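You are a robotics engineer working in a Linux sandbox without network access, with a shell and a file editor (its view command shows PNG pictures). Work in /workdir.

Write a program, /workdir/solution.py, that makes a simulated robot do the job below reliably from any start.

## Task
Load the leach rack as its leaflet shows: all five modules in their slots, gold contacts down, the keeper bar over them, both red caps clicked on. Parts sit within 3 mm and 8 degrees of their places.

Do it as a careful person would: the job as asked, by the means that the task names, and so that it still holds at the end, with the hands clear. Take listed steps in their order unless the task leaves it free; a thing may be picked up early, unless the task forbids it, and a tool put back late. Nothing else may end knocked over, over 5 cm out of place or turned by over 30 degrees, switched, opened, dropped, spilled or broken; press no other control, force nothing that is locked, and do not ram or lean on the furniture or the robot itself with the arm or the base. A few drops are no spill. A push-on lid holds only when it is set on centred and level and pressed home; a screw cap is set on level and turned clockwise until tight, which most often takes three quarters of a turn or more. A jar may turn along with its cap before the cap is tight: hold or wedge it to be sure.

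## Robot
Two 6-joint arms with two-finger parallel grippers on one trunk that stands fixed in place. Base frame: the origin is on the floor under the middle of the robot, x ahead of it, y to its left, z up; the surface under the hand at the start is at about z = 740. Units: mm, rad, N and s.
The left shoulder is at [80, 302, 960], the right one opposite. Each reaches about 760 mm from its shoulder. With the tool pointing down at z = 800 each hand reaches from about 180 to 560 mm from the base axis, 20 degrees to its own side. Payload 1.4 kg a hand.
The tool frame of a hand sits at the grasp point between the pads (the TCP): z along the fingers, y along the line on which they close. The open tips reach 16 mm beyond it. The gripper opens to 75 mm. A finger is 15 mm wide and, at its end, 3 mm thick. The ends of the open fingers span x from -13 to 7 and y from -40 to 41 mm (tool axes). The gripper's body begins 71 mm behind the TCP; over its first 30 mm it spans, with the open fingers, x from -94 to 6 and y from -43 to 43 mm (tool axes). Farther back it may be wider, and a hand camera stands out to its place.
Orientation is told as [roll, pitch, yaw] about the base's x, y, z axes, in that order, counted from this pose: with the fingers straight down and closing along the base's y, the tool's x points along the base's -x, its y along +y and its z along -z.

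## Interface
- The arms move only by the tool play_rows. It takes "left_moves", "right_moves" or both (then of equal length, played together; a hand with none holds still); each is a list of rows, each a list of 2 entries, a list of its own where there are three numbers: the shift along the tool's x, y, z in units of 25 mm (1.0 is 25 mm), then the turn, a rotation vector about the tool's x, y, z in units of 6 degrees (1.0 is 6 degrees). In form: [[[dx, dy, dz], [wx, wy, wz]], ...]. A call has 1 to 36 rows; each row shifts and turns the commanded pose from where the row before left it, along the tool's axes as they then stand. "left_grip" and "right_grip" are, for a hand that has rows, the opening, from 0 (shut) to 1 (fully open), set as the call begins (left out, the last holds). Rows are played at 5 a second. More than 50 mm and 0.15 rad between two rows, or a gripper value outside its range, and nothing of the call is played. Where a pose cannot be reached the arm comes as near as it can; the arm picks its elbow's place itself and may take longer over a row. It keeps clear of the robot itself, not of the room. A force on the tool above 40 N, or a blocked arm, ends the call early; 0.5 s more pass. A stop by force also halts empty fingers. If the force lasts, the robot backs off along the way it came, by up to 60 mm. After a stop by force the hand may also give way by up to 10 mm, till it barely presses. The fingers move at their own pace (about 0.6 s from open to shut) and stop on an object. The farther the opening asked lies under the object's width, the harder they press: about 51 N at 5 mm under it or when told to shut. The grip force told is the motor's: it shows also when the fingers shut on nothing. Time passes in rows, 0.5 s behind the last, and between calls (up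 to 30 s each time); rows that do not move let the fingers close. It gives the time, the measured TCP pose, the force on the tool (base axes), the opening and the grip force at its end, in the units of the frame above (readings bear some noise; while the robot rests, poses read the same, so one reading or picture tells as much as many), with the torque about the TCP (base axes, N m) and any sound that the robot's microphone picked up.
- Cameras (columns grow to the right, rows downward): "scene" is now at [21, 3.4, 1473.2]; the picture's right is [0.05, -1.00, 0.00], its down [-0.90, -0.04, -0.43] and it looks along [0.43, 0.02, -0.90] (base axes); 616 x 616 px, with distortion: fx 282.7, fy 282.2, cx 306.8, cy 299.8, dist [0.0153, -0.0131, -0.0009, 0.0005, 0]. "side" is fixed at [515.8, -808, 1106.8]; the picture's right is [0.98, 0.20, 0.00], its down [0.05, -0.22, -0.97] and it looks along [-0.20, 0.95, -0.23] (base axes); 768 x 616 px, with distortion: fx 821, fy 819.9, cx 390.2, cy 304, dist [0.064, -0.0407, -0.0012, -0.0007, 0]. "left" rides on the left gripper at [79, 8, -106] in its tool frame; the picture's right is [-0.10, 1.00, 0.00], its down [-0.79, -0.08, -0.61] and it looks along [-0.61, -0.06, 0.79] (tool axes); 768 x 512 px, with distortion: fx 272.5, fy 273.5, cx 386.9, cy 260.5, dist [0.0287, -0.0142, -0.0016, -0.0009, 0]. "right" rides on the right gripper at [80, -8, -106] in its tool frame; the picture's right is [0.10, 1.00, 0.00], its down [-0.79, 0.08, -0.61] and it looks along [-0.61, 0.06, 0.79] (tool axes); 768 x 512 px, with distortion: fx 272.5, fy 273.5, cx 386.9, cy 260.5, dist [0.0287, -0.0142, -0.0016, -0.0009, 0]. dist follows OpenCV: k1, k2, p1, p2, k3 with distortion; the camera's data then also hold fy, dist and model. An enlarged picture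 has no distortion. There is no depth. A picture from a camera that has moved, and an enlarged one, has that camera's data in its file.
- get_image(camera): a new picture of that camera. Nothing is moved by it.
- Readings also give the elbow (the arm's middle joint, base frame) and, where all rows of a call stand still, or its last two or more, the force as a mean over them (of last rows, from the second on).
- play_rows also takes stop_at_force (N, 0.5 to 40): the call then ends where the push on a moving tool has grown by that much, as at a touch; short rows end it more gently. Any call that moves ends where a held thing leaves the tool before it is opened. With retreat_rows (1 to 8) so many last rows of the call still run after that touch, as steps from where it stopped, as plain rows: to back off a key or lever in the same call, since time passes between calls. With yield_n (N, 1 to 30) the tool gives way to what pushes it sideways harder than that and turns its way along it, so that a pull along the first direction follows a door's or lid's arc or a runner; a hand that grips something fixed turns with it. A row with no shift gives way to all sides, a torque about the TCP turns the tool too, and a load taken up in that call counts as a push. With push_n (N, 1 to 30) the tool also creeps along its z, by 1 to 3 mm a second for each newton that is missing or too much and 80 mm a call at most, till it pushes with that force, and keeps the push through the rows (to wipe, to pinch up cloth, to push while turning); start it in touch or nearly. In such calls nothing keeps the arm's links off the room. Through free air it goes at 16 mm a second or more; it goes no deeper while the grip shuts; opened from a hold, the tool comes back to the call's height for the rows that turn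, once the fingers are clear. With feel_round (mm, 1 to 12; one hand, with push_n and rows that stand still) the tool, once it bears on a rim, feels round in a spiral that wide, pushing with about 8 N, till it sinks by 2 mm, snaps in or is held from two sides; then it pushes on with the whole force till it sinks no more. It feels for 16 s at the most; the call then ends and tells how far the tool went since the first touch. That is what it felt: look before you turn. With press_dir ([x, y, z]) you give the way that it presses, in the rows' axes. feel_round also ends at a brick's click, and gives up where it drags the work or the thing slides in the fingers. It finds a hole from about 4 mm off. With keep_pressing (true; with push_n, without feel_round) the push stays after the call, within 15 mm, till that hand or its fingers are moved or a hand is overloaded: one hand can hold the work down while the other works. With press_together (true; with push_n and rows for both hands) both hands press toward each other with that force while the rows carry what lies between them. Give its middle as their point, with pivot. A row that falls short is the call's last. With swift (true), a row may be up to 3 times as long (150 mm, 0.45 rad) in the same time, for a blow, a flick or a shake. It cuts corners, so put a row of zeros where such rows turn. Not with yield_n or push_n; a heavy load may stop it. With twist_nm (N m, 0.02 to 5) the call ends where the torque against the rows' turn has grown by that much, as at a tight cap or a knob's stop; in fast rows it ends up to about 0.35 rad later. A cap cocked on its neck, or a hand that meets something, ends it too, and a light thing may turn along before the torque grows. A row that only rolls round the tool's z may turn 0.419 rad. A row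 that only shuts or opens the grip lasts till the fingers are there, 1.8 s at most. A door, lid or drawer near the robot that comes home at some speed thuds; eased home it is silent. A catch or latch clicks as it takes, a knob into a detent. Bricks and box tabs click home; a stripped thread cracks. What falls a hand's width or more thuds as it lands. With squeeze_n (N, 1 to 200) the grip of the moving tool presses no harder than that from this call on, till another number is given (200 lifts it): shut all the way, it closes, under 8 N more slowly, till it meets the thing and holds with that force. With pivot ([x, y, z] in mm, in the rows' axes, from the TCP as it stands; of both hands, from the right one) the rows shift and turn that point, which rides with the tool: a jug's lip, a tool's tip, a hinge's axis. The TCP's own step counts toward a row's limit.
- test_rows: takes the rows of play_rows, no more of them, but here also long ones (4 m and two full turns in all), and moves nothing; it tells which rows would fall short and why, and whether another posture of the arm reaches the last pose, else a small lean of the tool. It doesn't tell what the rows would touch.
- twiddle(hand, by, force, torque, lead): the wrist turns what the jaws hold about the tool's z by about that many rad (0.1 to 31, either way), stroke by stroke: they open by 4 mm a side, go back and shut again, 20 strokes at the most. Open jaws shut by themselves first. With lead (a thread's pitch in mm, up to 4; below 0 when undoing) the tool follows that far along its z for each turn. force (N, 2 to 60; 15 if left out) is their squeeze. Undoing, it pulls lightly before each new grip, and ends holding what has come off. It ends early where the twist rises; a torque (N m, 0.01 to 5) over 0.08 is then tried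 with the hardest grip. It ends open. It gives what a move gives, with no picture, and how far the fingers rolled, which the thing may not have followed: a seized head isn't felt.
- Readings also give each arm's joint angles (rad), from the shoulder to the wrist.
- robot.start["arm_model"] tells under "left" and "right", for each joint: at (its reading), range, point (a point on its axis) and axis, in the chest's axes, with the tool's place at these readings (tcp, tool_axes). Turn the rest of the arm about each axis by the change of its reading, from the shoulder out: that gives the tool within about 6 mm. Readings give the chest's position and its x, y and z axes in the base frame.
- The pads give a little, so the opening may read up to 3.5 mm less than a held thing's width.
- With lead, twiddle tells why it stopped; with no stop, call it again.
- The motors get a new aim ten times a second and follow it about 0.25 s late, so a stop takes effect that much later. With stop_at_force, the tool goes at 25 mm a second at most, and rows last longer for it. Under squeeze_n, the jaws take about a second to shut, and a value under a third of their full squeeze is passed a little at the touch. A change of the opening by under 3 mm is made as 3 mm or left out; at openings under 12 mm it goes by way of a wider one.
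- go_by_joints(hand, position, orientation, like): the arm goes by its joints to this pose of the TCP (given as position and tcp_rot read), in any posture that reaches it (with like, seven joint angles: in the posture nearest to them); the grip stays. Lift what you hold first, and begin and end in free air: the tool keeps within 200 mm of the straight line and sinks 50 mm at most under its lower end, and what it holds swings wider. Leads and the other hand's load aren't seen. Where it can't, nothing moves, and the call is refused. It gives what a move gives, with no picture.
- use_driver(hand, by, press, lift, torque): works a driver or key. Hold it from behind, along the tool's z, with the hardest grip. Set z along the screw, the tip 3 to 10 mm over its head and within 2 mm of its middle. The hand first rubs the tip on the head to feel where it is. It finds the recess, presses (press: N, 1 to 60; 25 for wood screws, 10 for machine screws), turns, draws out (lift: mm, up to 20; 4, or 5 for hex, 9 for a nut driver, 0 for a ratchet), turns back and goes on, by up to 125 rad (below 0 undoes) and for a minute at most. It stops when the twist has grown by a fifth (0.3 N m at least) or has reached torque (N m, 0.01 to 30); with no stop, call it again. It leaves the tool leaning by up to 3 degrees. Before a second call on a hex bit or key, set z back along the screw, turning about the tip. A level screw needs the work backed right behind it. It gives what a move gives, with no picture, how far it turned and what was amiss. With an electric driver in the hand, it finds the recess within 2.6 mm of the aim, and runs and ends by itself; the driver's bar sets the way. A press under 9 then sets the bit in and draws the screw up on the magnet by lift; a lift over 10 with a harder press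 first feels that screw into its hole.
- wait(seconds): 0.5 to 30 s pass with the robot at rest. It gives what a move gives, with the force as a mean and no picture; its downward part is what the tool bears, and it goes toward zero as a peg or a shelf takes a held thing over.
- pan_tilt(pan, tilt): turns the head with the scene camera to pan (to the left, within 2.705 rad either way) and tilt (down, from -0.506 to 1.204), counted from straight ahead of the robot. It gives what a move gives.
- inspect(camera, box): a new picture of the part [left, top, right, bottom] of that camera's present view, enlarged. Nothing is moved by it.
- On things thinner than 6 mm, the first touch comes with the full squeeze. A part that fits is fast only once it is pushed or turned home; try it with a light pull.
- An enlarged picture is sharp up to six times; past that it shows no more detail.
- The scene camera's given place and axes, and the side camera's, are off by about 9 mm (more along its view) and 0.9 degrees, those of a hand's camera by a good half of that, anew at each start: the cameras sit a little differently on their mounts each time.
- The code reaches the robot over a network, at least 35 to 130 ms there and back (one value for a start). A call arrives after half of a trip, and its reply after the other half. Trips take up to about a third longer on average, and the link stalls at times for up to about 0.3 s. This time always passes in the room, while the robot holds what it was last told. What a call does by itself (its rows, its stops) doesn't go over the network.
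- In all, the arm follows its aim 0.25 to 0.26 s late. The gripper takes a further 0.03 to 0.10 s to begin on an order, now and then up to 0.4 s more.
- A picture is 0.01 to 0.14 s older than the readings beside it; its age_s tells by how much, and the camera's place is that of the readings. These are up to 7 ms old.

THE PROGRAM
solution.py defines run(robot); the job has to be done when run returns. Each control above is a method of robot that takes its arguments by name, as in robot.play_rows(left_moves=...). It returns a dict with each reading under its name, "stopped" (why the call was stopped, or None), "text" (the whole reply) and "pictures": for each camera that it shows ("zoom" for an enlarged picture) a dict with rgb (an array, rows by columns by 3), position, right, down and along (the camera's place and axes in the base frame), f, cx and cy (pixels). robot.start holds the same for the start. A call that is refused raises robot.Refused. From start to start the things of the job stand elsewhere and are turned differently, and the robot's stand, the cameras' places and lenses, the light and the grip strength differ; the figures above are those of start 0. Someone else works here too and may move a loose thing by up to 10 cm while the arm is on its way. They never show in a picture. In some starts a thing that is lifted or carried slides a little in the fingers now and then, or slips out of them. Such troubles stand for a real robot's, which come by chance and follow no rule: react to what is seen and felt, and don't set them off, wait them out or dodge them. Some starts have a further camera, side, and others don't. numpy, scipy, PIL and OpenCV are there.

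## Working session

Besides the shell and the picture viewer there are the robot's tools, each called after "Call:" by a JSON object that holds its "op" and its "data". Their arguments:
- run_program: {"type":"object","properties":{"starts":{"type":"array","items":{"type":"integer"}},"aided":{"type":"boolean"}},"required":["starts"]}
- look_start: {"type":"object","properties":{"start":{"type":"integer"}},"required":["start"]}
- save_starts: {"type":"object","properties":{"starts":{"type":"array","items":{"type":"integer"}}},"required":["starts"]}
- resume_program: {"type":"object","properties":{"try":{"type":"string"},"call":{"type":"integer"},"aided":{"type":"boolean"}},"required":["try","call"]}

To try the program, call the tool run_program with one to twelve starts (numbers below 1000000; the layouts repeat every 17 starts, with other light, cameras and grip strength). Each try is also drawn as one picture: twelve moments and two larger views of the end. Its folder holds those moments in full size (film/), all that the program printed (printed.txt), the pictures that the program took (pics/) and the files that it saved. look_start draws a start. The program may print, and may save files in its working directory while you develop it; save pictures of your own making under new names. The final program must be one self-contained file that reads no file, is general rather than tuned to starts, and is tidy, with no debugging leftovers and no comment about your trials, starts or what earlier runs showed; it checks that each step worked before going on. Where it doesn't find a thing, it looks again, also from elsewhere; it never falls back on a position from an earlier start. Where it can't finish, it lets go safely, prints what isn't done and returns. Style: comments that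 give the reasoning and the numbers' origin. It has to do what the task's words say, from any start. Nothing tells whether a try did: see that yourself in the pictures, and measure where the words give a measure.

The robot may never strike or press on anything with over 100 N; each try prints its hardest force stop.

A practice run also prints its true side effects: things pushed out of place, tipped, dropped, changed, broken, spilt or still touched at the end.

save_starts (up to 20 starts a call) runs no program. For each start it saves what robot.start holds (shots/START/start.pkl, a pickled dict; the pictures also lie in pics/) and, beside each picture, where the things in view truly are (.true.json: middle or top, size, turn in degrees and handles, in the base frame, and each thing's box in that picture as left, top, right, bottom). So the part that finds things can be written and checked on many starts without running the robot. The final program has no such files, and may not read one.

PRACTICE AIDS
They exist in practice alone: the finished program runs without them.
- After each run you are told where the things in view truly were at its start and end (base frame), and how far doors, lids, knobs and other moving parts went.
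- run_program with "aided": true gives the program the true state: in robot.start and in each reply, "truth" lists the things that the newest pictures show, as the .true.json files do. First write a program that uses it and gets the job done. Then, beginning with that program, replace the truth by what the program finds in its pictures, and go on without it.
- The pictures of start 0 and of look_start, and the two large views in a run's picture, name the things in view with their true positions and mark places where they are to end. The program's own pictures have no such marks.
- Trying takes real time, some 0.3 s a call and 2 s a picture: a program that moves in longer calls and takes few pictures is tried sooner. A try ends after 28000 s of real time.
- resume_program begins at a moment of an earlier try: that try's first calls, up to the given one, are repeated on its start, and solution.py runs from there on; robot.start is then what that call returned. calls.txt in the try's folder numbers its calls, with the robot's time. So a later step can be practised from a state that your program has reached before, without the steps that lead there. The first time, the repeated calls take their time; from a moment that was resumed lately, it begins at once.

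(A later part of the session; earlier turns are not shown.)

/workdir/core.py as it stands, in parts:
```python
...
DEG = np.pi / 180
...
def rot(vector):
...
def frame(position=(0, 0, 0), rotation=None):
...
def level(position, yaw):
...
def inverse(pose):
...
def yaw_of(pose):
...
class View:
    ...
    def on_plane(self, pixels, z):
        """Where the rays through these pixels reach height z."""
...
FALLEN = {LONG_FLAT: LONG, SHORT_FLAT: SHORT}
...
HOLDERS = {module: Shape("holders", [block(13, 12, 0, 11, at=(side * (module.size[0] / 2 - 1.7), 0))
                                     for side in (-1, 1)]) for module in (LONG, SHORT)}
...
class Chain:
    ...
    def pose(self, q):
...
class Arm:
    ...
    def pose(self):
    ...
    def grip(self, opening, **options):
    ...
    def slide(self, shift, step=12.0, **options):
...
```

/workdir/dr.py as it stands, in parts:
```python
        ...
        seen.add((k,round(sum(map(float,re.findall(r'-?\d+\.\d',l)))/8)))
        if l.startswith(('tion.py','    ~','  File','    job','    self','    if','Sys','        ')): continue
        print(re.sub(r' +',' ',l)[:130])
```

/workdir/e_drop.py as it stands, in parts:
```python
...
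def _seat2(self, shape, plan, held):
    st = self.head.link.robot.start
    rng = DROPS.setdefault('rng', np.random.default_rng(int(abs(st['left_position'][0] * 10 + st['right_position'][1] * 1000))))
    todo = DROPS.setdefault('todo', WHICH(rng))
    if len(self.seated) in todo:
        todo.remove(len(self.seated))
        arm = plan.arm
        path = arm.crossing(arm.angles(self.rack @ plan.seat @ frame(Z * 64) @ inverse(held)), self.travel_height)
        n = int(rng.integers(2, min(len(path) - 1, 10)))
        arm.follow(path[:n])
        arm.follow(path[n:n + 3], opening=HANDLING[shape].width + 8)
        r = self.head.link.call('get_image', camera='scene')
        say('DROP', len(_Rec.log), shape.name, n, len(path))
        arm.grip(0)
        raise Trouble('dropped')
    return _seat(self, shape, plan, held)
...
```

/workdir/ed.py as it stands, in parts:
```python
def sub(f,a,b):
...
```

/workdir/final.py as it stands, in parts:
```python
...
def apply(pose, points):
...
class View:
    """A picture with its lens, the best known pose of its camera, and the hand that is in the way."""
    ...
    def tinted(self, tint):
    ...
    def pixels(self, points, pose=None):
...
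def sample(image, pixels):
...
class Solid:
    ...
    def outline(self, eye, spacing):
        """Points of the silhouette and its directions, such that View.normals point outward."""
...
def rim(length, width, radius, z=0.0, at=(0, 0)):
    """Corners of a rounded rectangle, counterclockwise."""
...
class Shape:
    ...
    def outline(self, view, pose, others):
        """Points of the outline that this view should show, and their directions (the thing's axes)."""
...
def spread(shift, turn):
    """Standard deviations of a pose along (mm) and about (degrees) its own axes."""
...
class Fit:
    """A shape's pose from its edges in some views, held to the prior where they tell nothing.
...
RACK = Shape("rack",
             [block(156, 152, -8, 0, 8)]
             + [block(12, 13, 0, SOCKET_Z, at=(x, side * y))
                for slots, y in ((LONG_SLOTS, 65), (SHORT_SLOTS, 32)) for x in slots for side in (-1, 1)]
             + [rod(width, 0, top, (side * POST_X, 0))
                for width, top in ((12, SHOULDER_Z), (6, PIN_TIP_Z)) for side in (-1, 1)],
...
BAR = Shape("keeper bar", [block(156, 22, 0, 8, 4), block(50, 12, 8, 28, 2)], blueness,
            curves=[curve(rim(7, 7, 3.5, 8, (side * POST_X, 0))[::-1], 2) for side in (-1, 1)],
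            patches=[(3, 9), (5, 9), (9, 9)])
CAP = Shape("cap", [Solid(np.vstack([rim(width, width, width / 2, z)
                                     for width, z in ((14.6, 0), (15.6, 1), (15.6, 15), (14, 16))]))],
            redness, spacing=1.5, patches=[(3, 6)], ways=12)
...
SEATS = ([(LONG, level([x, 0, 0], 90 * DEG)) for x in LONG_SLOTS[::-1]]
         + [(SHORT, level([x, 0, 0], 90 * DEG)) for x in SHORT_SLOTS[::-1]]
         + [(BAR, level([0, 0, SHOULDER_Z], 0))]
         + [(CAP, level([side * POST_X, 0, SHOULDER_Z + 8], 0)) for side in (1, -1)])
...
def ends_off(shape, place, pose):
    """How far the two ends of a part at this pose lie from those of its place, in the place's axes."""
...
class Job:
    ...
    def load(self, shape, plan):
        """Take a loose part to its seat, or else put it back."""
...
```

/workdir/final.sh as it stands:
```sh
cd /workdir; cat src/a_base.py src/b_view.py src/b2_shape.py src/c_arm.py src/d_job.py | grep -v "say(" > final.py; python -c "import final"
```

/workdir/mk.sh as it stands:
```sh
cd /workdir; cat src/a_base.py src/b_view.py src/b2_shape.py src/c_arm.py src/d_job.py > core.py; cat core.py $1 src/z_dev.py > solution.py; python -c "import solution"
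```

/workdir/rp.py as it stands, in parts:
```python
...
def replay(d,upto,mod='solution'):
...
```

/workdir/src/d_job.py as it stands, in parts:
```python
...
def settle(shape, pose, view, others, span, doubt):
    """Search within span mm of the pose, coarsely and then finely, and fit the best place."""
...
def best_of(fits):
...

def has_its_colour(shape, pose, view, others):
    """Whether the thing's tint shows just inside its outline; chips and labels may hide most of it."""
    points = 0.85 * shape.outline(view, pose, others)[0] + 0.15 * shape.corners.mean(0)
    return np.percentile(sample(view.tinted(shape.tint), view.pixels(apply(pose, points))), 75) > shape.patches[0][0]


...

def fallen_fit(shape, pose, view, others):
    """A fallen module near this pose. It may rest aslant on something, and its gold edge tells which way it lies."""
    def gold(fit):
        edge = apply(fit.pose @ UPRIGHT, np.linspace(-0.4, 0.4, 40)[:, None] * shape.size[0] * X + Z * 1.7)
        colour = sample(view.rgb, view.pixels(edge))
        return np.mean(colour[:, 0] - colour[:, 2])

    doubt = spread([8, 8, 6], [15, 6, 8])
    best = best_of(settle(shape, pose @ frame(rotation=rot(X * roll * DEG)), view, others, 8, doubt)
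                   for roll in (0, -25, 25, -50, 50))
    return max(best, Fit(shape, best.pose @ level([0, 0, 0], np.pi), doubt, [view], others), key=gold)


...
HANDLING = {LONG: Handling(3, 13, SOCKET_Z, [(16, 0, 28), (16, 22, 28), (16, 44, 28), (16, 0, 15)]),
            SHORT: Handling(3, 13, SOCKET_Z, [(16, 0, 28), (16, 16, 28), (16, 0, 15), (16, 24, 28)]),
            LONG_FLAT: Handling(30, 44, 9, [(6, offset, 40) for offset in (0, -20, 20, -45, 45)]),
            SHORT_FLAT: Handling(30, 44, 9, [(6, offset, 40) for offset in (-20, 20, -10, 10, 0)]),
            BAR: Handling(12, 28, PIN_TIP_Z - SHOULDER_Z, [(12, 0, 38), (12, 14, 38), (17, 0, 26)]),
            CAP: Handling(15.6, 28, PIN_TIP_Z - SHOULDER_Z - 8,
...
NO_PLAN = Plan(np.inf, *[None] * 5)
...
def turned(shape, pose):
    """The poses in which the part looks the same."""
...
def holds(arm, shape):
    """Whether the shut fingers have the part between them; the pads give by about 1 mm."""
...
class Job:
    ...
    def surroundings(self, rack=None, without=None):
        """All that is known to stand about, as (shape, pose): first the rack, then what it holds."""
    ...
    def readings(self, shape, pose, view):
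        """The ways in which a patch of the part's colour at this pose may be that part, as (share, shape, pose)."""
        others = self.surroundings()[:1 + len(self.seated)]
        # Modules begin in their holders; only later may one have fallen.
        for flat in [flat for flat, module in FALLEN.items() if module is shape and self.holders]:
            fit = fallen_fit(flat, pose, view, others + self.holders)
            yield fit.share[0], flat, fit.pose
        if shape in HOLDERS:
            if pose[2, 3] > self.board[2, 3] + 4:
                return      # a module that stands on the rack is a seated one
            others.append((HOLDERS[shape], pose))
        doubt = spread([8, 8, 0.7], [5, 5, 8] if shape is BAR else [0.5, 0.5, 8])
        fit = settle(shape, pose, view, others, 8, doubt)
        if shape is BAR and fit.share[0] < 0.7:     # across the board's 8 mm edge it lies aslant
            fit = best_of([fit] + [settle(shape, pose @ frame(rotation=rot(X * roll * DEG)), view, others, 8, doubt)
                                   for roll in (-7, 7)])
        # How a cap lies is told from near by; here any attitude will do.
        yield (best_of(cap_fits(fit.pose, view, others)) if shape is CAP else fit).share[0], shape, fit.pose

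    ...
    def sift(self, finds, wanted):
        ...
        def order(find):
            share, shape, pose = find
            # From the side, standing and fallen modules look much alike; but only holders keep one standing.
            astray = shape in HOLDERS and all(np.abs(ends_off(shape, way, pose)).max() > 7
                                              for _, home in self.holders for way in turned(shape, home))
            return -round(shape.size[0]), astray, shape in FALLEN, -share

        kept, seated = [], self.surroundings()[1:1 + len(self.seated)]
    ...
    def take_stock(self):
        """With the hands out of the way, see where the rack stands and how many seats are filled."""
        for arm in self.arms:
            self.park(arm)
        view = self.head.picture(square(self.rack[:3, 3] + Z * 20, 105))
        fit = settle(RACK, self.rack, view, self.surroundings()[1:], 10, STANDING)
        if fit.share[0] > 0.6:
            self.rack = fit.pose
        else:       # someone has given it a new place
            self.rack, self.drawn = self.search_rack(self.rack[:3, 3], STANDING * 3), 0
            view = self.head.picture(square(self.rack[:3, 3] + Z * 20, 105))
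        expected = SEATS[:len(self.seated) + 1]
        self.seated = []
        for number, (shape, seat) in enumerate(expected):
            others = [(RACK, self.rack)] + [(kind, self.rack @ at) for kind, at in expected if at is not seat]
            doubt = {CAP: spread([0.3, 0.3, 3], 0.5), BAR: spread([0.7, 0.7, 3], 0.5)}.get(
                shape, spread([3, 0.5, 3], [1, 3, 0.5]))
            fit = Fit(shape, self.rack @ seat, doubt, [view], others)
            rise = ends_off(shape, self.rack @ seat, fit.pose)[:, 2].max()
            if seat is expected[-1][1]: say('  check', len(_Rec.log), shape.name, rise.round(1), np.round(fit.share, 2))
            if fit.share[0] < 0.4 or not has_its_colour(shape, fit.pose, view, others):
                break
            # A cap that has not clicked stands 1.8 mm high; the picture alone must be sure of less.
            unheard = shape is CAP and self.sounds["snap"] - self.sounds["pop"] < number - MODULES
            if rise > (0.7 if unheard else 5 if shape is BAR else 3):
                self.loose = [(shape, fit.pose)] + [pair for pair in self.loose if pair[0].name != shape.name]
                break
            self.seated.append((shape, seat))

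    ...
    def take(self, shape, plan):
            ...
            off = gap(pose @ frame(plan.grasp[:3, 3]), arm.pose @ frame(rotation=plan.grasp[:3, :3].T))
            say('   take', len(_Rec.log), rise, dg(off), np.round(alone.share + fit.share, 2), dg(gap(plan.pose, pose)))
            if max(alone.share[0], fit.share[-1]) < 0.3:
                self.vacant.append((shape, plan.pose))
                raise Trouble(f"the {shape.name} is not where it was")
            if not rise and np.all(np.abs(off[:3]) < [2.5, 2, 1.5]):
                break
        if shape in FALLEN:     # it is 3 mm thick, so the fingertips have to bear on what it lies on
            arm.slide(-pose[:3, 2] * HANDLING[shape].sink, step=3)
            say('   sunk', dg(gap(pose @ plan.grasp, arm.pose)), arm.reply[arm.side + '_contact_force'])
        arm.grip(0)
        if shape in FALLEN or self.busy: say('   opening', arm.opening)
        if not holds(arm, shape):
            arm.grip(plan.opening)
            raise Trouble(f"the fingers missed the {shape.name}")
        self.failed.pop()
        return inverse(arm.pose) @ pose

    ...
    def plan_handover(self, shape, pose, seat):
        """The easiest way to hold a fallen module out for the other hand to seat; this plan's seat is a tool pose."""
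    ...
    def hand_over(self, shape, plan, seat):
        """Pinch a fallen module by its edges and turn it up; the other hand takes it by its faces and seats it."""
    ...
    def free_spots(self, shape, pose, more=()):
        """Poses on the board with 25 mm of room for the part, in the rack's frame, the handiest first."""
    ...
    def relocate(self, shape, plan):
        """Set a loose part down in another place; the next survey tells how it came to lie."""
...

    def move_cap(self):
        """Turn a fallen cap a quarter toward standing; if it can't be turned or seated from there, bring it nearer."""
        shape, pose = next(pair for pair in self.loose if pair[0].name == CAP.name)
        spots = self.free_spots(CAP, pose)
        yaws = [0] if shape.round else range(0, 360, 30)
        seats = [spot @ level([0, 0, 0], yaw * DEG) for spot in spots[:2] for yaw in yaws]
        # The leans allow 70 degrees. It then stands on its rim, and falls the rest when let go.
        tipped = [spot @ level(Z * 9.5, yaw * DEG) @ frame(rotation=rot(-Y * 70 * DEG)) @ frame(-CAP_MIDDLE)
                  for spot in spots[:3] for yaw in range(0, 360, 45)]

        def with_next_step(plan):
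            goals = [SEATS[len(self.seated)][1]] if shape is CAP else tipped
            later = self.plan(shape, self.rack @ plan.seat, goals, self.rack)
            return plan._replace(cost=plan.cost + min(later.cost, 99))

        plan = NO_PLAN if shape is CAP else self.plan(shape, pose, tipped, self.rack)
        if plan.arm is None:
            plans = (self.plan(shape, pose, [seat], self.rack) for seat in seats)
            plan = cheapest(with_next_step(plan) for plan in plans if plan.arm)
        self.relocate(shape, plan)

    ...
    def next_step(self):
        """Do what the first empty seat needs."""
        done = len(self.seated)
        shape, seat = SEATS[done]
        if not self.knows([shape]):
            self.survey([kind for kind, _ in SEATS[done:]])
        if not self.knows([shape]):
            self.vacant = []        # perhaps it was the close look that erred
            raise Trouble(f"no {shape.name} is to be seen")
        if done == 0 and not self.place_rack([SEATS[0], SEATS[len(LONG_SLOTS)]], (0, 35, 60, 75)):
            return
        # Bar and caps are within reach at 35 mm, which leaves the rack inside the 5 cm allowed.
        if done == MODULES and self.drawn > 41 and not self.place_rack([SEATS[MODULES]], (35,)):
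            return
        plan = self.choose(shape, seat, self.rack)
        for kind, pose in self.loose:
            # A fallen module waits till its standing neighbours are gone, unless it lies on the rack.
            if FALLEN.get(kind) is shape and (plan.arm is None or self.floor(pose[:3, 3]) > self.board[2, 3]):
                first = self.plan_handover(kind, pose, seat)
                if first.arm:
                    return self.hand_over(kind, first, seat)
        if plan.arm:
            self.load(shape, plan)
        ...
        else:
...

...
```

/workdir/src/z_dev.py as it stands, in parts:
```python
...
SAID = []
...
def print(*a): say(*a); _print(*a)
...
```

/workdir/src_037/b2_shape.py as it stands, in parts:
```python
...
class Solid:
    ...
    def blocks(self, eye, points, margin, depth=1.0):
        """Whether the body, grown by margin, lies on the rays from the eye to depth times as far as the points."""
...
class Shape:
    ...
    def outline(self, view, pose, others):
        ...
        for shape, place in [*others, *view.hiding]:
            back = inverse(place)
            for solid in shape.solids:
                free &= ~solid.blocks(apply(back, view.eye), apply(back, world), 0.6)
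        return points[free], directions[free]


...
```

```bash
cd /workdir && sed -i "s/if l.startswith(('tion.py'/if l.startswith(('      spot','     slid','tion.py'/" dr.py && python - <<'EOF'
import re
s=open('/workdir/dr.py').read()
print(s[-420:])
EOF
python dr.py 38 | grep -v "^ take.* 0 \[" | awk '!/^(long|short) module.* (28|15) yaws/ || 1' | cut -c1-120 | head -120; python dp.py 38
```

```text
      k=re.sub(r'[-\d.]+','',l)
        if l.startswith(('TROUBLE','plan_h','      spot')) and (k,round(sum(map(float,re.findall(r'-?\d+\.\d',l)))/8)) in seen: continue
        seen.add((k,round(sum(map(float,re.findall(r'-?\d+\.\d',l)))/8)))
        if l.startswith(('      spot','     slid','tion.py','    ~','  File','    job','    self','    if','Sys','        ')): continue
        print(re.sub(r' +',' ',l)[:130])

== 038_start905
DROP 45 long module 9 21
long module left 1.84 [443. 189. 748.] lean 32 [-4.4 0. 32.9] 28 yaws -2 -90 2
 take 53 60 [-0.3 -0.6 59.3 0.1 0.2 -0.3] [0.6 0.65] [-1.2 0.0 -0.1 -0.3 -0.0 0.2]
long module left 0.86 [445. 234. 748.] lean 22 [-4.1 0. 33. ] 28 yaws -2 -90 2
 take 72 60 [3.9 0.7 61.3 0.2 0.0 -0.1] [0.7 0.67] [-2.7 -0.5 -0.1 -0.3 -0.0 0.1]
plan_handover 5 s 3.4 [477.5 123.7 750.5 0.1 0.7 -22.4]
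long module left 3.36 [478. 124. 750.] lean 12 [-3.7 0. 22.6] 40 yaws -22 8 1
 near [0.99] [-0.8 0.9 -3.5 0.1 0.4 -0.3]
 take 94 60 [-1.3 -0.7 61.1 -0.2 -0.0 0.2] [0.97 0.97] [-1.1 0.9 -2.0 -0.1 0.0 -0.4]
 sunk [1.0 1.2 6.2 -0.0 0.4 0.1] [0.3, -1.2, 3.4]
 opening 28.8
long module right 1.37 [408. 7. 872.] lean 22 [-48.1 0. 33. ] 28 yaws 20 90 2
 take 102 60 [-0.7 14.5 59.2 1.0 0.7 0.8] [0.94 0.94] [2.3 0.7 2.7 -1.0 -1.0 -0.5]
 opening 2.2
short module right 1.11 [ 470. -123. 748.] lean 22 [-4.1 0. 33. ] 28 yaws -2 90 2
 take 132 60 [-0.2 1.0 60.3 -0.3 -0.4 0.4] [0.95 0.95] [-0.2 0.0 0.0 0.4 -0.0 -0.3]
short module right 0.84 [ 469. -168. 748.] lean 22 [-4.1 0. 33. ] 28 yaws -2 90 2
 take 151 60 [1.3 0.0 60.0 -0.5 -0.1 0.2] [0.93 0.93] [-0.6 -0.2 -0.0 0.5 -0.0 -0.2]
DROP 157 short module 6 19
plan_handover 3 s inf [464.8 -161.1 751.7 0.3 55.9 170.0]
TROUBLE 163 no short module is within reach
Not finished: no short module is within reach. Not in place: 1 x short module, 1 x keeper bar, 2 x cap
== 038_start910
DROP 100 long module 4 17
long module left 0.73 [443. 247. 748.] lean 12 [-3.7 0. 32.6] 28 yaws 0 -90 2
 take 108 60 [1.5 -0.8 59.4 0.5 0.0 -0.2] [0.98 0.98] [-2.2 -1.0 0.0 -0.6 -0.0 -0.0]
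short module right 1.64 [ 486. -108. 748.] lean 32 [-4.4 0. 32.9] 28 yaws 0 90 2
 take 127 60 [-3.4 1.7 58.2 -0.5 0.1 0.7] [0.88 0.88] [1.2 -0.8 0.5 0.4 -0.0 -0.7]
short module right 0.9 [ 484. -153. 748.] lean 22 [-4.1 0. 33. ] 28 yaws 0 90 2
 take 149 60 [0.7 1.1 61.0 -0.2 0.3 0.5] [0.89 0.9 ] [-1.7 -1.3 -0.2 0.4 -0.0 -0.3]
DROP 161 short module 2 19
plan_handover 7 s 2.8 [481.7 -143.6 751.6 -1.7 1.3 0.7]
short module right 2.8 [ 482. -144. 752.] lean 12 [16.3 0. 22.6] 40 yaws 1 168 1
 near [0.28] [3.7 0.9 2.8 -0.5 -78.6 -161.1]
 take 186 60 [-3.5 -4.7 59.8 0.1 -0.1 3.1] [0.12 0.12] [0.2 3.4 0.1 -0.0 0.1 -3.1]
TROUBLE 186 the short module is not where it was
short module right 0.93 [ 478. -148. 748.] lean 22 [-4.1 0. 33. ] 28 yaws -1 90 2
 take 210 60 [-0.2 1.4 59.6 -0.3 0.0 -1.8] [0.54 0.57] [-0.2 -1.7 -0.1 0.4 0.0 1.8]
END enough
== 038_start911
DROP 50 long module 2 25
long module right 1.84 [432. 110. 746.] lean 32 [-4.4 0. 32.9] 28 yaws 1 90 2
 take 58 60 [-2.6 -0.3 59.8 -0.3 -0.0 -0.1] [0.97 0.99] [3.5 1.4 0.9 0.3 -0.0 -0.2]
long module left 0.93 [431. 155. 746.] lean 22 [-4.1 0. 33. ] 28 yaws 1 -90 2
 take 77 60 [-2.7 -3.2 58.5 0.5 0.4 -0.2] [0.98 0.99] [0.7 1.1 0.1 -0.3 -0.0 0.3]
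long module left 0.85 [430. 200. 746.] lean 12 [-3.7 0. 32.6] 28 yaws 1 -90 2
 take 103 60 [0.9 -2.4 60.1 -0.0 0.0 0.2] [1. 1.] [-1.6 2.5 -0.3 0.0 0.0 0.1]
short module right 0.96 [ 477. -155. 746.] lean 22 [-4.1 0. 33. ] 28 yaws 1 90 2
 take 122 60 [0.3 2.0 59.1 -0.1 0.1 0.3] [0.95 0.93] [0.1 -0.1 0.0 0.4 -0.0 -0.0]
DROP 128 short module 4 20
short module right 0.98 [ 478. -200. 746.] lean 22 [-4.1 0. 33. ] 28 yaws 1 90 2
 take 136 60 [0.6 0.7 59.9 -0.2 -0.0 0.6] [0.93 0.93] [-0.4 -0.2 -0.0 0.4 -0.0 -0.4]
plan_handover 4 s inf [475.9 -143.1 749.3 -28.9 -2.1 1.0]
TROUBLE 153 no short module is within reach
Not finished: no short module is within reach. Not in place: 1 x short module, 1 x keeper bar, 2 x cap
== 038_start912
DROP 55 long module 6 26
long module left 2.73 [488. 152. 746.] lean 32 [-48.4 0. 32.9] 28 yaws 1 -90 2
 take 63 60 [-1.9 0.5 59.1 0.0 0.2 -0.3] [0.95 0.96] [1.2 0.2 0.2 -0.2 0.0 0.1]
long module left 1.46 [488. 197. 746.] lean 22 [-4.1 0. 33. ] 28 yaws 1 -90 2
 take 82 60 [1.0 -0.4 61.4 0.4 0.4 -0.1] [1. 1.] [-1.1 0.9 -0.2 -0.3 0.0 0.1]
plan_handover 6 s 3.3 [491.4 110.5 749.2 0.9 1.1 10.4]
long module left 3.35 [491. 111. 749.] lean 12 [-3.7 0. 22.6] 40 yaws 10 8 1
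 near [0.9] [3.8 1.2 1.6 -1.0 4.3 0.1]
 take 119 60 [-9.4 -0.2 55.9 -0.1 -3.1 0.2] [0.93 0.93] [2.5 1.2 1.7 0.4 3.2 -0.0]
 sunk [1.7 0.3 7.8 0.0 0.3 0.3] [-1.6, 0.4, 2.2]
 opening 29.0
long module right 1.39 [409. 8. 871.] lean 22 [-48.1 0. 33. ] 28 yaws 20 90 2
 take 131 60 [-9.2 3.7 53.1 2.5 -3.4 3.8] [0.4 0.71] [2.7 4.6 2.2 -2.4 3.1 -3.9]
 opening 2.2
short module right 1.26 [ 534. -203. 746.] lean 22 [-4.1 0. 33. ] 28 yaws 1 90 2
 take 154 60 [-0.3 0.9 61.3 -0.5 0.0 0.5] [0.82 0.82] [0.3 -0.6 0.1 0.5 -0.0 -0.5]
DROP 160 short module 2 19
short module right 1.26 [ 534. -203. 746.] lean 22 [-4.1 0. 33. ] 28 yaws 1 90 2
 take 168 60 [0.9 2.1 61.0 -0.4 0.2 0.5] [0.86 0.86] [0.1 -0.5 0.0 0.4 -0.0 -0.6]
short module right 0.89 [ 533. -158. 746.] lean 22 [-4.1 0. 33. ] 28 yaws 0 90 2
 take 189 60 [-0.5 -1.2 58.4 -0.2 0.2 0.6] [0.63 0.64] [-0.1 -0.2 0.0 0.2 -0.0 -0.5]
END enough
== 038_start913
DROP 86 long module 9 17
plan_handover 3 s inf [457.0 222.0 750.3 -28.5 6.1 -36.3]
TROUBLE 92 no long module is within reach
plan_handover 3 s inf [456.9 222.6 749.7 -27.4 6.5 -35.7]
Not finished: no long module is within reach. Not in place: 1 x long module, 2 x short module, 1 x keeper bar, 2 x cap
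== 038_start914
DROP 91 long module 5 17
long module left 0.77 [406. 189. 747.] lean 12 [-3.7 0. 32.6] 28 yaws -1 -90 2
 take 99 60 [3.1 -2.1 59.6 0.5 0.3 -0.0] [0.97 0.97] [-2.0 1.2 0.0 -0.6 -0.0 0.1]
short module right 0.69 [ 439. -168. 747.] lean 12 [-3.7 0. 32.6] 28 yaws -1 90 2
 take 121 60 [1.0 0.5 59.5 -0.4 -0.1 0.2] [0.86 0.87] [-0.3 0.0 0.0 0.5 -0.0 -0.3]
short module right 0.58 [ 438. -212. 747.] lean 12 [-3.7 0. 32.6] 28 yaws -1 90 2
 take 142 60 [0.0 -0.2 60.2 -0.7 -0.1 0.7] [0.88 0.79] [0.3 -0.8 0.0 0.5 -0.0 -0.6]
DROP 148 short module 4 18
short module right 0.58 [ 437. -212. 747.] lean 12 [-3.7 0. 32.6] 28 yaws -1 90 2
 take 156 60 [1.0 0.3 60.0 -0.3 0.1 0.8] [0.74 0.79] [-0.1 -0.6 0.0 0.5 -0.0 -0.8]
END enough
== 038_start915
DROP 89 long module 6 27
plan_handover 9 s 6.0 [439.3 66.3 749.1 -1.5 -26.2 -174.3]
long module left 5.97 [439. 66. 749.] lean -22 [24.1 -0. 23. ] 40 yaws -176 161 1
 near [0.91] [1.2 0.0 0.6 0.5 -1.4 0.0]
 take 97 60 [2.9 17.9 56.6 -0.5 1.1 0.1] [0.94 0.94] [0.9 0.0 0.2 0.1 -1.3 -0.0]
 sunk [3.3 -1.1 6.8 0.3 -0.0 0.2] [-0.2, 1.5, 4.2]
 opening 28.8
long module right 1.32 [416. 6. 874.] lean 12 [-25.7 0. 32.6] 28 yaws 140 90 2
 take 107 60 [0.1 -18.3 54.5 2.5 -0.8 0.4] [0.82 0.82] [-0.6 -1.4 -0.1 -2.4 0.6 -0.1]
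 opening 2.2
short module right 0.66 [ 476. -305. 747.] lean 12 [-3.7 0. 32.6] 28 yaws 0 90 2
 take 129 60 [-2.1 0.2 59.6 -0.6 -0.1 0.5] [0.92 0.91] [0.9 -0.5 0.1 0.7 -0.0 -0.4]
short module right 0.55 [ 477. -260. 747.] lean 12 [-3.7 0. 32.6] 28 yaws 0 90 2
 take 149 60 [-0.1 1.5 60.3 -0.8 -0.2 0.4] [0.92 0.93] [0.5 -0.0 0.1 0.7 -0.0 -0.3]
DROP 155 short module 6 19
short module right 1.33 [ 444. -130. 759.] lean 12 [-3.7 0. 32.6] 15 yaws 90 90 2
 take 160 60 [4.1 -18.7 57.7 0.3 -0.2 0.2] [0.27 0.34] [-4.3 17.6 -0.1 -0.2 -0.0 -0.1]
TROUBLE in lower 274 the short module does not go into its place
TROUBLE 553 the short module does not go into its place
plan_handover 32 s 7.3 [465.2 -232.3 749.7 0.3 -0.4 3.8]
short module right 7.34 [ 465. -232. 750.] lean 12 [16.3 0. 22.6] 40 yaws 4 168 1
 near [0.94] [0.1 -2.0 -2.0 1.1 0.0 -0.0]
```

View /workdir/v/a.png

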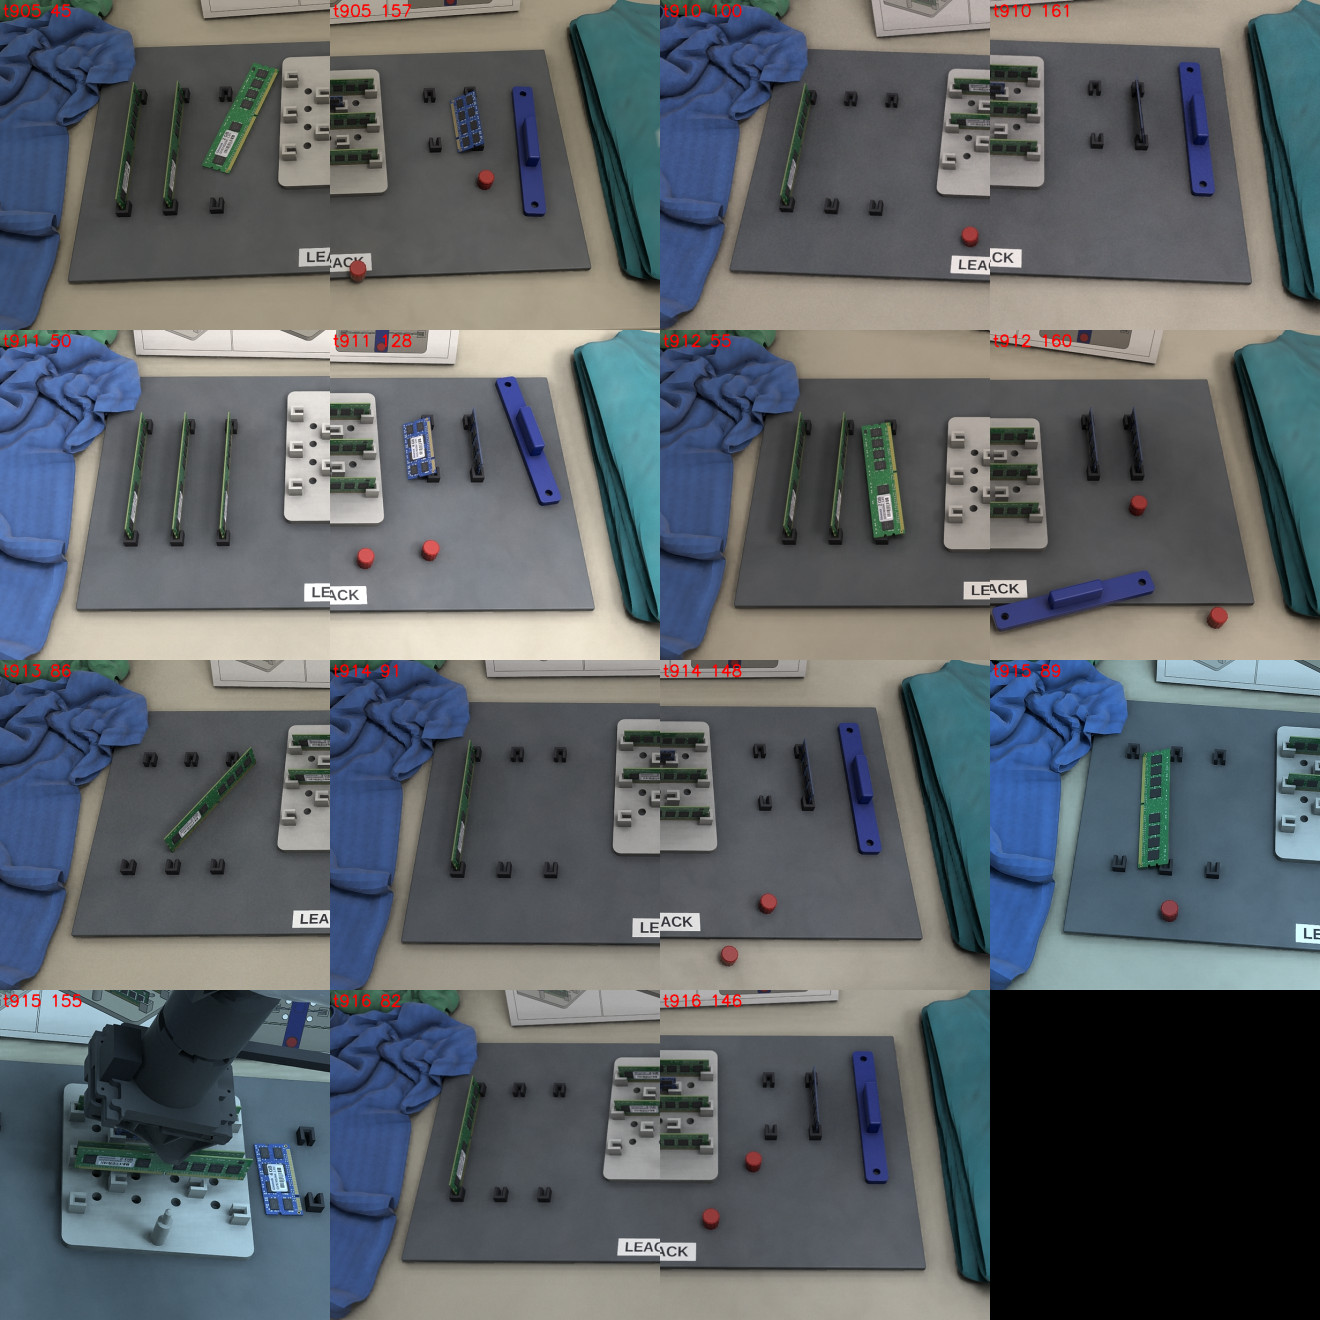

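```bash
cd /workdir && sed -n '/DROP 155/,+14p' runs/038_start915/said.txt | cut -c1-150; grep -h "spot" runs/038_start913/said.txt | sed -n '1,40p' | grep long | cut -c1-100
cat > t42.py <<'EOF'
# seat checks on saved stock pictures: share, rise and colour for filled and empty seats
import sys,glob,pickle,numpy as np
from final import *
from multiprocessing import Pool
def one(d):
    P=pickle.load(open(d+'/log.pkl','rb'));L=P['calls'];out=[]
    checks=[(int(l.split()[1]),' '.join(l.split()[2:4])) for l in open(d+'/said.txt') if l.startswith('  check')]
    for call,name in checks:
        fits=[n for n in P['notes'] if n['tag']=='fit' and n['call']==call and n['views'][0][0]==call]
        racks=[n for n in fits if n['shape']=='rack'];n=len(fits)-len(racks)
        if not racks or 'pictures' not in L[call-1][2]: continue
        last=fits[-1]
        if last['share'][0]<.4 or n>=8: continue
        rack=racks[-1]['pose'];view=View(L[call-1][2]['pictures']['zoom'],racks[-1]['views'][0][1])
        for k,filled in ((n-1,1),(n,0)):
            shape,seat=SEATS[k];expected=SEATS[:k+1]
            others=[(RACK,rack)]+[(kind,rack@at) for kind,at in expected if at is not seat]
            doubt={CAP: spread([0.3, 0.3, 3], 0.5), BAR: spread([0.7, 0.7, 3], 0.5)}.get(shape, spread([3, 0.5, 3], [1, 3, 0.5]))
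            fit=Fit(shape,rack@seat,doubt,[view],others)
            pts=0.85*shape.outline(view,fit.pose,others)[0]+.15*shape.corners.mean(0)
            col=np.percentile(sample(view.tinted(shape.tint),view.pixels(apply(fit.pose,pts))),75)
            plate=np.median(sample(view.tinted(shape.tint),view.pixels(apply(rack,rim(146,142,8)))))
            out.append((d[5:],k,filled,fit.share[0],col,plate,ends_off(shape,rack@seat,fit.pose)[:,2].max()))
    return out
if __name__=='__main__':
    ds=[d for a in sys.argv[1:] for d in sorted(glob.glob('runs/%03d_*'%int(a)))]
    with Pool(2) as p: R=sum(p.map(one,ds),[])
    pickle.dump(R,open('seatchk.pkl','wb'))
    for nm,ks in (('long',(0,1,2)),('short',(3,4)),('bar',(5,)),('cap',(6,7))):
        for f in (1,0):
            a=np.array([r[3:] for r in R if r[1] in ks and r[2]==f])
            q=lambda v:np.percentile(v,[0,2,50,98,100]).round(2)
            print(nm,f,len(a),'share',q(a[:,0]),'col',q(a[:,1]),'rel',q(a[:,1]-a[:,2]),'plate',q(a[:,2])[[0,4]])
EOF
sh final.sh; timeout 560 python t42.py 31 32 33 35 36
```

```text
DROP 155 short module 6 19
TROUBLE 156 dropped
Trying again: dropped.
  check 158 short module 3.7 [0.42]
short module right 1.33 [ 444. -130.  759.] lean 12 [-3.7  0.  32.6] 15 yaws 90 90 2
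   take 160 60 [4.1 -18.7 57.7 0.3 -0.2 0.2] [0.27 0.34] [-4.3 17.6 -0.1 -0.2 -0.0 -0.1]
   take 162 0 [0.1 -1.8 0.7 -0.0 0.0 -0.4] [0.77 0.43 0.14] [-3.7 19.4 -0.2 -0.2 -0.0 0.1]
     slid 2.5
   measure 166 [0.96 1.  ] [-0.1 0.2 0.6 0.1 0.1 0.2] [0.27 0.51] [20.0 -0.1 2.4 0.0 4.2 0.0]
  hover [20.2  3.   4.1 20.   2.5 -1. ]
   measure 169 [0.96 0.93] [-0.1 -0.4 -0.5 -0.1 0.1 0.1] [0.22 0.41] [1.6 0.1 -2.2 0.0 0.2 0.1]
  hover [-17.    0.2  -4.1 -17.2   0.2   1.1]
   measure 172 [0.99 0.84] [-0.2 0.1 0.5 0.1 0.1 0.1] [0.13 0.32] [-0.3 0.0 -1.6 0.0 -0.4 0.0]
  hover [-2.3  0.6 -2.2 -2.3  0.8 -1.7]
   measure 175 [0.98 0.88] [-0.2 0.2 0.5 0.1 0.1 0.1] [0.25 0.36] [-1.5 0.0 -1.6 0.0 -0.5 0.0]
      spot 35 long module False 1.0 [444. 249. 748.] 180 roll 0 0
      spot 35 long module False 1.0 [445. 294. 748.] 180 roll 0 0
      spot 35 long module False 1.0 [444. 204. 748.] 180 roll 0 0
      spot 36 long module False 1.0 [444. 204. 748.] 180 roll 0 0
      spot 91 long module True 0.79 [457. 222. 750.] -36 roll -28 3
      spot 91 long module False 1.0 [453. 217. 748.] 146 roll 0 0
      spot 92 long module True 1.0 [479.  71. 758.] -90 roll -32 0
      spot 92 long module True 0.47 [528.  70. 760.] -90 roll -8 0
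      spot 92 long module True 1.0 [482.  71. 757.] -90 roll -26 0
      spot 92 long module True 1.0 [525.  70. 757.] -90 roll -26 0
      spot 95 long module True 0.82 [457. 223. 750.] -36 roll -28 2
      spot 95 long module False 1.0 [453. 217. 748.] 146 roll 0 0
      spot 96 long module True 1.0 [479.  71. 758.] -90 roll -32 0
      spot 96 long module True 0.47 [528.  70. 760.] -90 roll -8 0
      spot 96 long module True 1.0 [482.  71. 757.] -90 roll -26 0
      spot 96 long module True 1.0 [525.  70. 757.] -90 roll -26 0
      spot 99 long module True 0.82 [457. 222. 750.] -36 roll -29 2multiprocessing.pool.RemoteTraceback: 
"""
Traceback (most recent call last):
  File "/workdir/t42.py", line 6, in one
    P=pickle.load(open(d+'/log.pkl','rb'));L=P['calls'];out=[]
                  ~~~~^^^^^^^^^^^^^^^^^^^
FileNotFoundError: [Errno 2] No such file or directory: 'runs/031_start420/log.pkl'
"""

The above exception was the direct cause of the following exception:

Traceback (most recent call last):
  File "/workdir/t42.py", line 27, in <module>
    with Pool(2) as p: R=sum(p.map(one,ds),[])
                             ~~~~~^^^^^^^^
FileNotFoundError: [Errno 2] No such file or directory: 'runs/031_start420/log.pkl'
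```

```bash
cd /workdir && ls runs/*/log.pkl | sed 's/_.*//' | uniq -c | tr '\n' ' '; df -h /workdir | tail -1; sed -i "s/for d in sorted(glob.glob('runs\/%03d_\*'%int(a)))\]/for d in sorted(glob.glob('runs\/%03d_*'%int(a))) if glob.glob(d+'\/log.pkl')]/" t42.py; timeout 560 python t42.py 29 30 31 32 33 34 37 38
```

```text
      8 runs/018       1 runs/019       2 runs/020       4 runs/021       1 runs/022       6 runs/023       1 runs/024       1 runs/025       8 runs/026       8 runs/027      10 runs/028      12 runs/029      12 runs/032      12 runs/033       8 runs/034       3 runs/037       8 runs/038 /dev/vda        252G   28G   54G  34% /
long 1 165 share [0.93 0.96 1.   1.   1.  ] col [2.58 2.94 3.89 4.96 5.12] rel [2.78 2.99 3.54 4.25 5.01] plate [-1.12  1.21]
long 0 110 share [0. 0. 0. 0. 0.] col [-1.03 -0.48  0.43  1.23  1.31] rel [-0.01 -0.    0.05  0.16  0.68] plate [-1.12  1.21]
short 1 131 share [0.41 0.41 0.97 1.   1.  ] col [-0.97 -0.97  3.19  4.94  5.27] rel [0.01 0.02 3.74 4.6  4.74] plate [-1.4   1.32]
short 0 112 share [0.   0.   0.43 0.77 0.98] col [-1.32 -1.28 -0.37  1.17  5.34] rel [-0.58 -0.06  0.06  0.14  4.05] plate [-1.4  1.3]
bar 1 44 share [0.83 0.9  0.98 1.   1.  ] col [ 8.79  9.99 11.34 12.85 13.16] rel [10.17 10.51 11.84 12.47 12.58] plate [-1.4   0.58]
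bar 0 74 share [0.   0.   0.01 0.04 0.05] col [-0.72 -0.54  0.12  1.34  1.5 ] rel [0.06 0.16 0.69 0.89 0.91] plate [-1.4   1.32]
cap 1 44 share [0.86 0.86 1.   1.   1.  ] col [5.67 5.76 6.25 6.61 6.67] rel [5.83 5.85 6.15 6.34 6.42] plate [-0.35  0.39]
cap 0 88 share [0. 0. 0. 0. 0.] col [-0.92 -0.88 -0.39  0.6   0.6 ] rel [-0.82 -0.78 -0.41  0.24  0.26] plate [-0.35  0.39]
```

```bash
cd /workdir && python - <<'EOF'
from ed import sub
sub('d_job.py','''def has_its_colour(shape, pose, view, others):
    """Whether the thing's tint shows just inside its outline; chips and labels may hide most of it."""
    points = 0.85 * shape.outline(view, pose, others)[0] + 0.15 * shape.corners.mean(0)
    return np.percentile(sample(view.tinted(shape.tint), view.pixels(apply(pose, points))), 75) > shape.patches[0][0]
''','''def has_its_colour(shape, pose, view, others, rack):
    """Whether the part's tint shows just inside its outline; chips and labels may hide most of it.

    The light's cast is taken from the rack's white plate. A part's tint is some 3 above that, or more.
    """
    inside = apply(pose, 0.85 * shape.outline(view, pose, others)[0] + 0.15 * shape.corners.mean(0))
    part, plate = (sample(view.tinted(shape.tint), view.pixels(points))
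                   for points in (inside, apply(rack, rim(146, 142, 8))))
    return np.percentile(part, 75) - np.median(plate) > 1.8
''')
sub('d_job.py','not has_its_colour(shape, fit.pose, view, others):','not has_its_colour(shape, fit.pose, view, others, self.rack):')
sub('d_job.py','''def fallen_fit(shape, pose, view, others):''','''def footing(shape, pose):
    """The level pose under a thing that lies aslant."""
    return level([*pose[:2, 3], apply(pose, shape.corners)[:, 2].min()], yaw_of(pose))


def fallen_fit(shape, pose, view, others):''')
sub('d_job.py','''    doubt = spread([8, 8, 6], [15, 6, 8])
    best = best_of(settle(shape, pose @ frame(rotation=rot(X * roll * DEG)), view, others, 8, doubt)
                   for roll in (0, -25, 25, -50, 50))
''','''    def leaning(roll):
        height = footing(shape, pose)[2, 3] + shape.size[1] / 2 * abs(np.sin(roll))
        return level(view.on_plane(view.pixels(pose[:3, 3]), height)[0], yaw_of(pose)) @ frame(rotation=rot(X * roll))

    doubt = spread([8, 8, 6], [15, 6, 8])
    best = best_of(settle(shape, leaning(roll * DEG), view, others, 8, doubt) for roll in (0, -25, 25, -55, 55))
''')
sub('d_job.py','''            astray = shape in HOLDERS and all(np.abs(ends_off(shape, way, pose)).max() > 7
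                                              for _, home in self.holders for way in turned(shape, home))
            return -round(shape.size[0]), astray, shape in FALLEN, -share
''','''            in_holders = shape in HOLDERS and any(np.abs(ends_off(shape, way, pose)).max() < 7
                                                  for _, home in self.holders for way in turned(shape, home))
            return -round(shape.size[0]), -share - in_holders
''')
sub('d_job.py','''            arm.slide(-pose[:3, 2] * HANDLING[shape].sink, step=3)''','''            arm.slide(-Z * HANDLING[shape].sink, step=3)''')
sub('d_job.py','''        if not holds(arm, shape):
            arm.grip(plan.opening)''','''        # A module that leans steeply may swing upright between the pads.
        if not holds(arm, shape) and not holds(arm, FALLEN.get(shape, shape)):
            arm.grip(plan.opening)''')
sub('d_job.py','''    def move_cap(self):''','''    def plan_laying_flat(self, shape, pose):
        """A plan to pinch a fallen module from straight above, however it leans, and put it in the open."""
        tilt = inverse(pose) @ footing(shape, pose)
        plan = self.plan(shape, pose, [spot @ inverse(tilt) for spot in self.free_spots(shape, pose)[:8]],
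                         self.rack, tilt)
        return plan

    def move_cap(self):''')
EOF
grep -n "self.plan(\|self.grips(" src/d_job.py
```

```text
480:        for cost, arm, grasp, opening in self.grips(shape):
493:        return cheapest(self.plan(shape, pose, [seat], rack) for kind, pose in self.loose if kind is shape)
685:                 for cost, arm, grasp, opening in self.grips(shape)]
692:                    cost += self.plan(FALLEN[shape], stand, [seat], self.rack).cost
708:            second = self.plan(module, giver.pose @ between_pads(held) @ UPRIGHT, [seat], self.rack)
747:        plan = self.plan(shape, pose, [spot @ inverse(tilt) for spot in self.free_spots(shape, pose)[:8]],
763:            later = self.plan(shape, self.rack @ plan.seat, goals, self.rack)
766:        plan = NO_PLAN if shape is CAP else self.plan(shape, pose, tipped, self.rack)
768:            plans = (self.plan(shape, pose, [seat], self.rack) for seat in seats)
791:                self.relocate(shape, self.plan(shape, pose, spots[:8], self.rack))
808:                        for cost, arm, grasp, opening in self.grips(RACK))
```

```bash
cd /workdir && python - <<'EOF'
from ed import sub
s=open('src/d_job.py').read()
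a=s.index('    def plan_laying_flat(');b=s.index('    def move_cap(self):')
s=s[:a]+'''    def recover(self, shape, pose, seat):
        """Seat a fallen module; if it lies aslant or hemmed in, pinch it from straight above and lay it in the open."""
        plan = self.plan_handover(shape, pose, seat) if abs(pose[2, 1]) < np.sin(8 * DEG) else NO_PLAN
        if plan.arm:
            return self.hand_over(shape, plan, seat)
        plan = self.plan(shape, footing(shape, pose), self.free_spots(shape, pose)[:8], self.rack)
        if plan.arm:
            tilt = inverse(pose) @ plan.pose
            plan = plan._replace(pose=pose, grasp=tilt @ plan.grasp, seat=plan.seat @ inverse(tilt))
        self.relocate(shape, plan)

'''+s[b:]
open('src/d_job.py','w').write(s)
sub('d_job.py','''                first = self.plan_handover(kind, pose, seat)
                if first.arm:
                    return self.hand_over(kind, first, seat)
''','''                return self.recover(kind, pose, seat)
''')
EOF
sh mk.sh e_drop.py; cat > t41.py <<'EOF'
from rp import *
import time,sys
for a in sys.argv[1:]:
    d,n=a.split(':');d='runs/'+d.replace('_','_start');n=int(n)
    t=time.time();J,S,L=replay(d,n)
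    k=max(i for i,l in enumerate(S.SAID) if l.startswith('DROP'))
    print(d,'\n'.join(l[:150] for l in S.SAID[k:] if l.startswith(('plan_h','TROUBLE','short','long')) or 'spot' in l and 'module' in l and float(l.split()[5])>.7),time.time()-t)
EOF
(timeout 570 python t41.py 038_905:163 038_911:153 > o1.txt 2>&1 &  timeout 570 python t41.py 038_913:92 037_901:152 > o2.txt 2>&1; wait); cat o1.txt o2.txt | grep -v "^Trying"
```

```text
runs/038_start905 TROUBLE 158 dropped
      spot 161 short module True 0.97 [ 461. -160.  758.] 179 roll 34 -1
      spot 163 long module True 0.75 [424.   9. 764.] -92 roll -32 0
      spot 163 long module True 0.75 [467.   7. 764.] -92 roll -31 0
      spot 163 long module True 0.79 [426.  10. 763.] 88 roll 28 0
short module right 0.97 [ 461. -160.  758.] lean -11 [-16.5   7.7  11.4] 40 yaws 179 -180 1 48.099433183670044
runs/038_start911 TROUBLE 129 dropped
      spot 132 short module True 0.97 [ 472. -142.  756.] 1 roll -31 1
      spot 132 short module False 0.79 [ 478. -200.  746.] 1 roll 0 0
      spot 134 long module True 0.75 [423. -26. 762.] 91 roll 32 0
      spot 134 long module True 0.77 [466. -25. 762.] -89 roll -31 0
      spot 134 long module True 0.91 [468. -26. 754.] 91 roll 1 0
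      spot 134 long module True 0.89 [509. -24. 759.] 91 roll -25 0
      spot 134 short module True 0.96 [ 472. -142.  756.] 1 roll -30 1
short module right 0.98 [ 478. -200.  746.] lean 22 [-4.1  0.  33. ] 28 yaws 1 90 2
short module right 1.38 [ 472. -142.  756.] lean 11 [16.6 -7.2 11.9] 40 yaws 1 0 1 47.982954025268555
runs/038_start913 TROUBLE 87 dropped
      spot 90 short module False 0.9 [488. -62. 748.] -180 roll 0 0
      spot 90 short module False 0.77 [ 482. -106.  748.] 180 roll 0 0
      spot 91 long module True 0.81 [454. 220. 756.] -36 roll -29 2
      spot 91 long module False 1.0 [453. 217. 748.] 146 roll 0 0
      spot 92 long module True 0.78 [476.  70. 764.] -90 roll -32 0
      spot 92 long module True 0.91 [478.  71. 756.] 89 roll 1 0
      spot 92 long module True 0.9 [518.  69. 761.] 89 roll -25 0
      spot 92 short module False 0.89 [488. -61. 748.] -180 roll 0 0
long module left 0.64 [453. 217. 748.] lean 12 [-3.7  0.  32.6] 28 yaws -34 -90 2 25.02366828918457
runs/037_start901 TROUBLE 122 dropped
      spot 125 short module True 0.99 [439.   2. 764.] -13 roll 54 0
      spot 125 short module False 0.81 [443.   8. 748.] 167 roll 0 0
      spot 125 short module False 0.79 [447. -91. 748.] 2 roll 0 0
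      spot 127 long module True 0.79 [434.  85. 764.] 92 roll 32 0
      spot 127 long module True 0.76 [478.  87. 764.] -88 roll -32 0
      spot 127 long module True 0.89 [473.  86. 767.] 92 roll -56 0
      spot 127 short module True 0.99 [439.   2. 764.] -13 roll 54 0
      spot 127 short module False 0.77 [443.   8. 748.] 167 roll 0 0
short module left 1.6 [447. -91. 748.] lean 32 [-4.4  0.  32.9] 28 yaws 2 -90 2
short module right 7.13 [439.   2. 764.] lean 12 [6.4 8.4 6.2] 40 yaws -13 0 1 40.86177706718445
```

```bash
cd /workdir && python - <<'EOF'
from ed import sub
sub('b2_shape.py','''            back = inverse(place)
            for solid in shape.solids:
                free &= ~solid.blocks(apply(back, view.eye), apply(back, world), 0.6)
        return points[free], directions[free]
''','''            free &= ~shape.hides(place, view, world)
        return points[free], directions[free]

    def hides(self, pose, view, points):
        eye, points = apply(inverse(pose), view.eye), apply(inverse(pose), points)
        return np.any([solid.blocks(eye, points, 0.6) for solid in self.solids], axis=0)
''')
sub('d_job.py','''        others = self.surroundings()[:1 + len(self.seated)]
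        # Modules begin''','''        others = self.surroundings()[:1 + len(self.seated)]
        if any(kind is shape and shape.hides(place, view, [pose[:3, 3]])[0] for kind, place in others):
            return      # it is one that has been seated
        # Modules begin''')
sub('d_job.py','''            if pose[2, 3] > self.board[2, 3] + 4:
                return      # a module that stands on the rack is a seated one
''','''            if pose[2, 3] > self.board[2, 3] + 4:
                return      # on the rack a module stands only in a seat
''')
EOF
sh mk.sh e_drop.py; (timeout 570 python t41.py 038_911:135 > o1.txt 2>&1 &  timeout 570 python t41.py 037_901:128 > o2.txt 2>&1; wait); cat o1.txt o2.txt | grep -v "^Trying"; sed -i 's/n = int(rng.integers(2, min(len(path) - 1, 10)))/n = int(rng.integers(4, min(len(path) - 1, 11)))/' e_drop.py; sh mk.sh e_drop.py
```

```text
runs/038_start911 TROUBLE 129 dropped
      spot 132 short module True 0.97 [ 472. -142.  756.] 1 roll -31 1
      spot 132 short module False 0.79 [ 478. -200.  746.] 1 roll 0 0
      spot 134 short module True 0.96 [ 472. -142.  756.] 1 roll -30 1
short module right 0.98 [ 478. -200.  746.] lean 22 [-4.1  0.  33. ] 28 yaws 1 90 2 46.403573513031006
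runs/037_start901 TROUBLE 122 dropped
      spot 125 short module True 0.99 [439.   2. 764.] -13 roll 54 0
      spot 125 short module False 0.81 [443.   8. 748.] 167 roll 0 0
      spot 125 short module False 0.79 [447. -91. 748.] 2 roll 0 0
      spot 127 short module True 0.99 [439.   2. 764.] -13 roll 54 0
      spot 127 short module False 0.77 [443.   8. 748.] 167 roll 0 0
short module left 1.6 [447. -91. 748.] lean 32 [-4.4  0.  32.9] 28 yaws 2 -90 2 37.46366047859192
```

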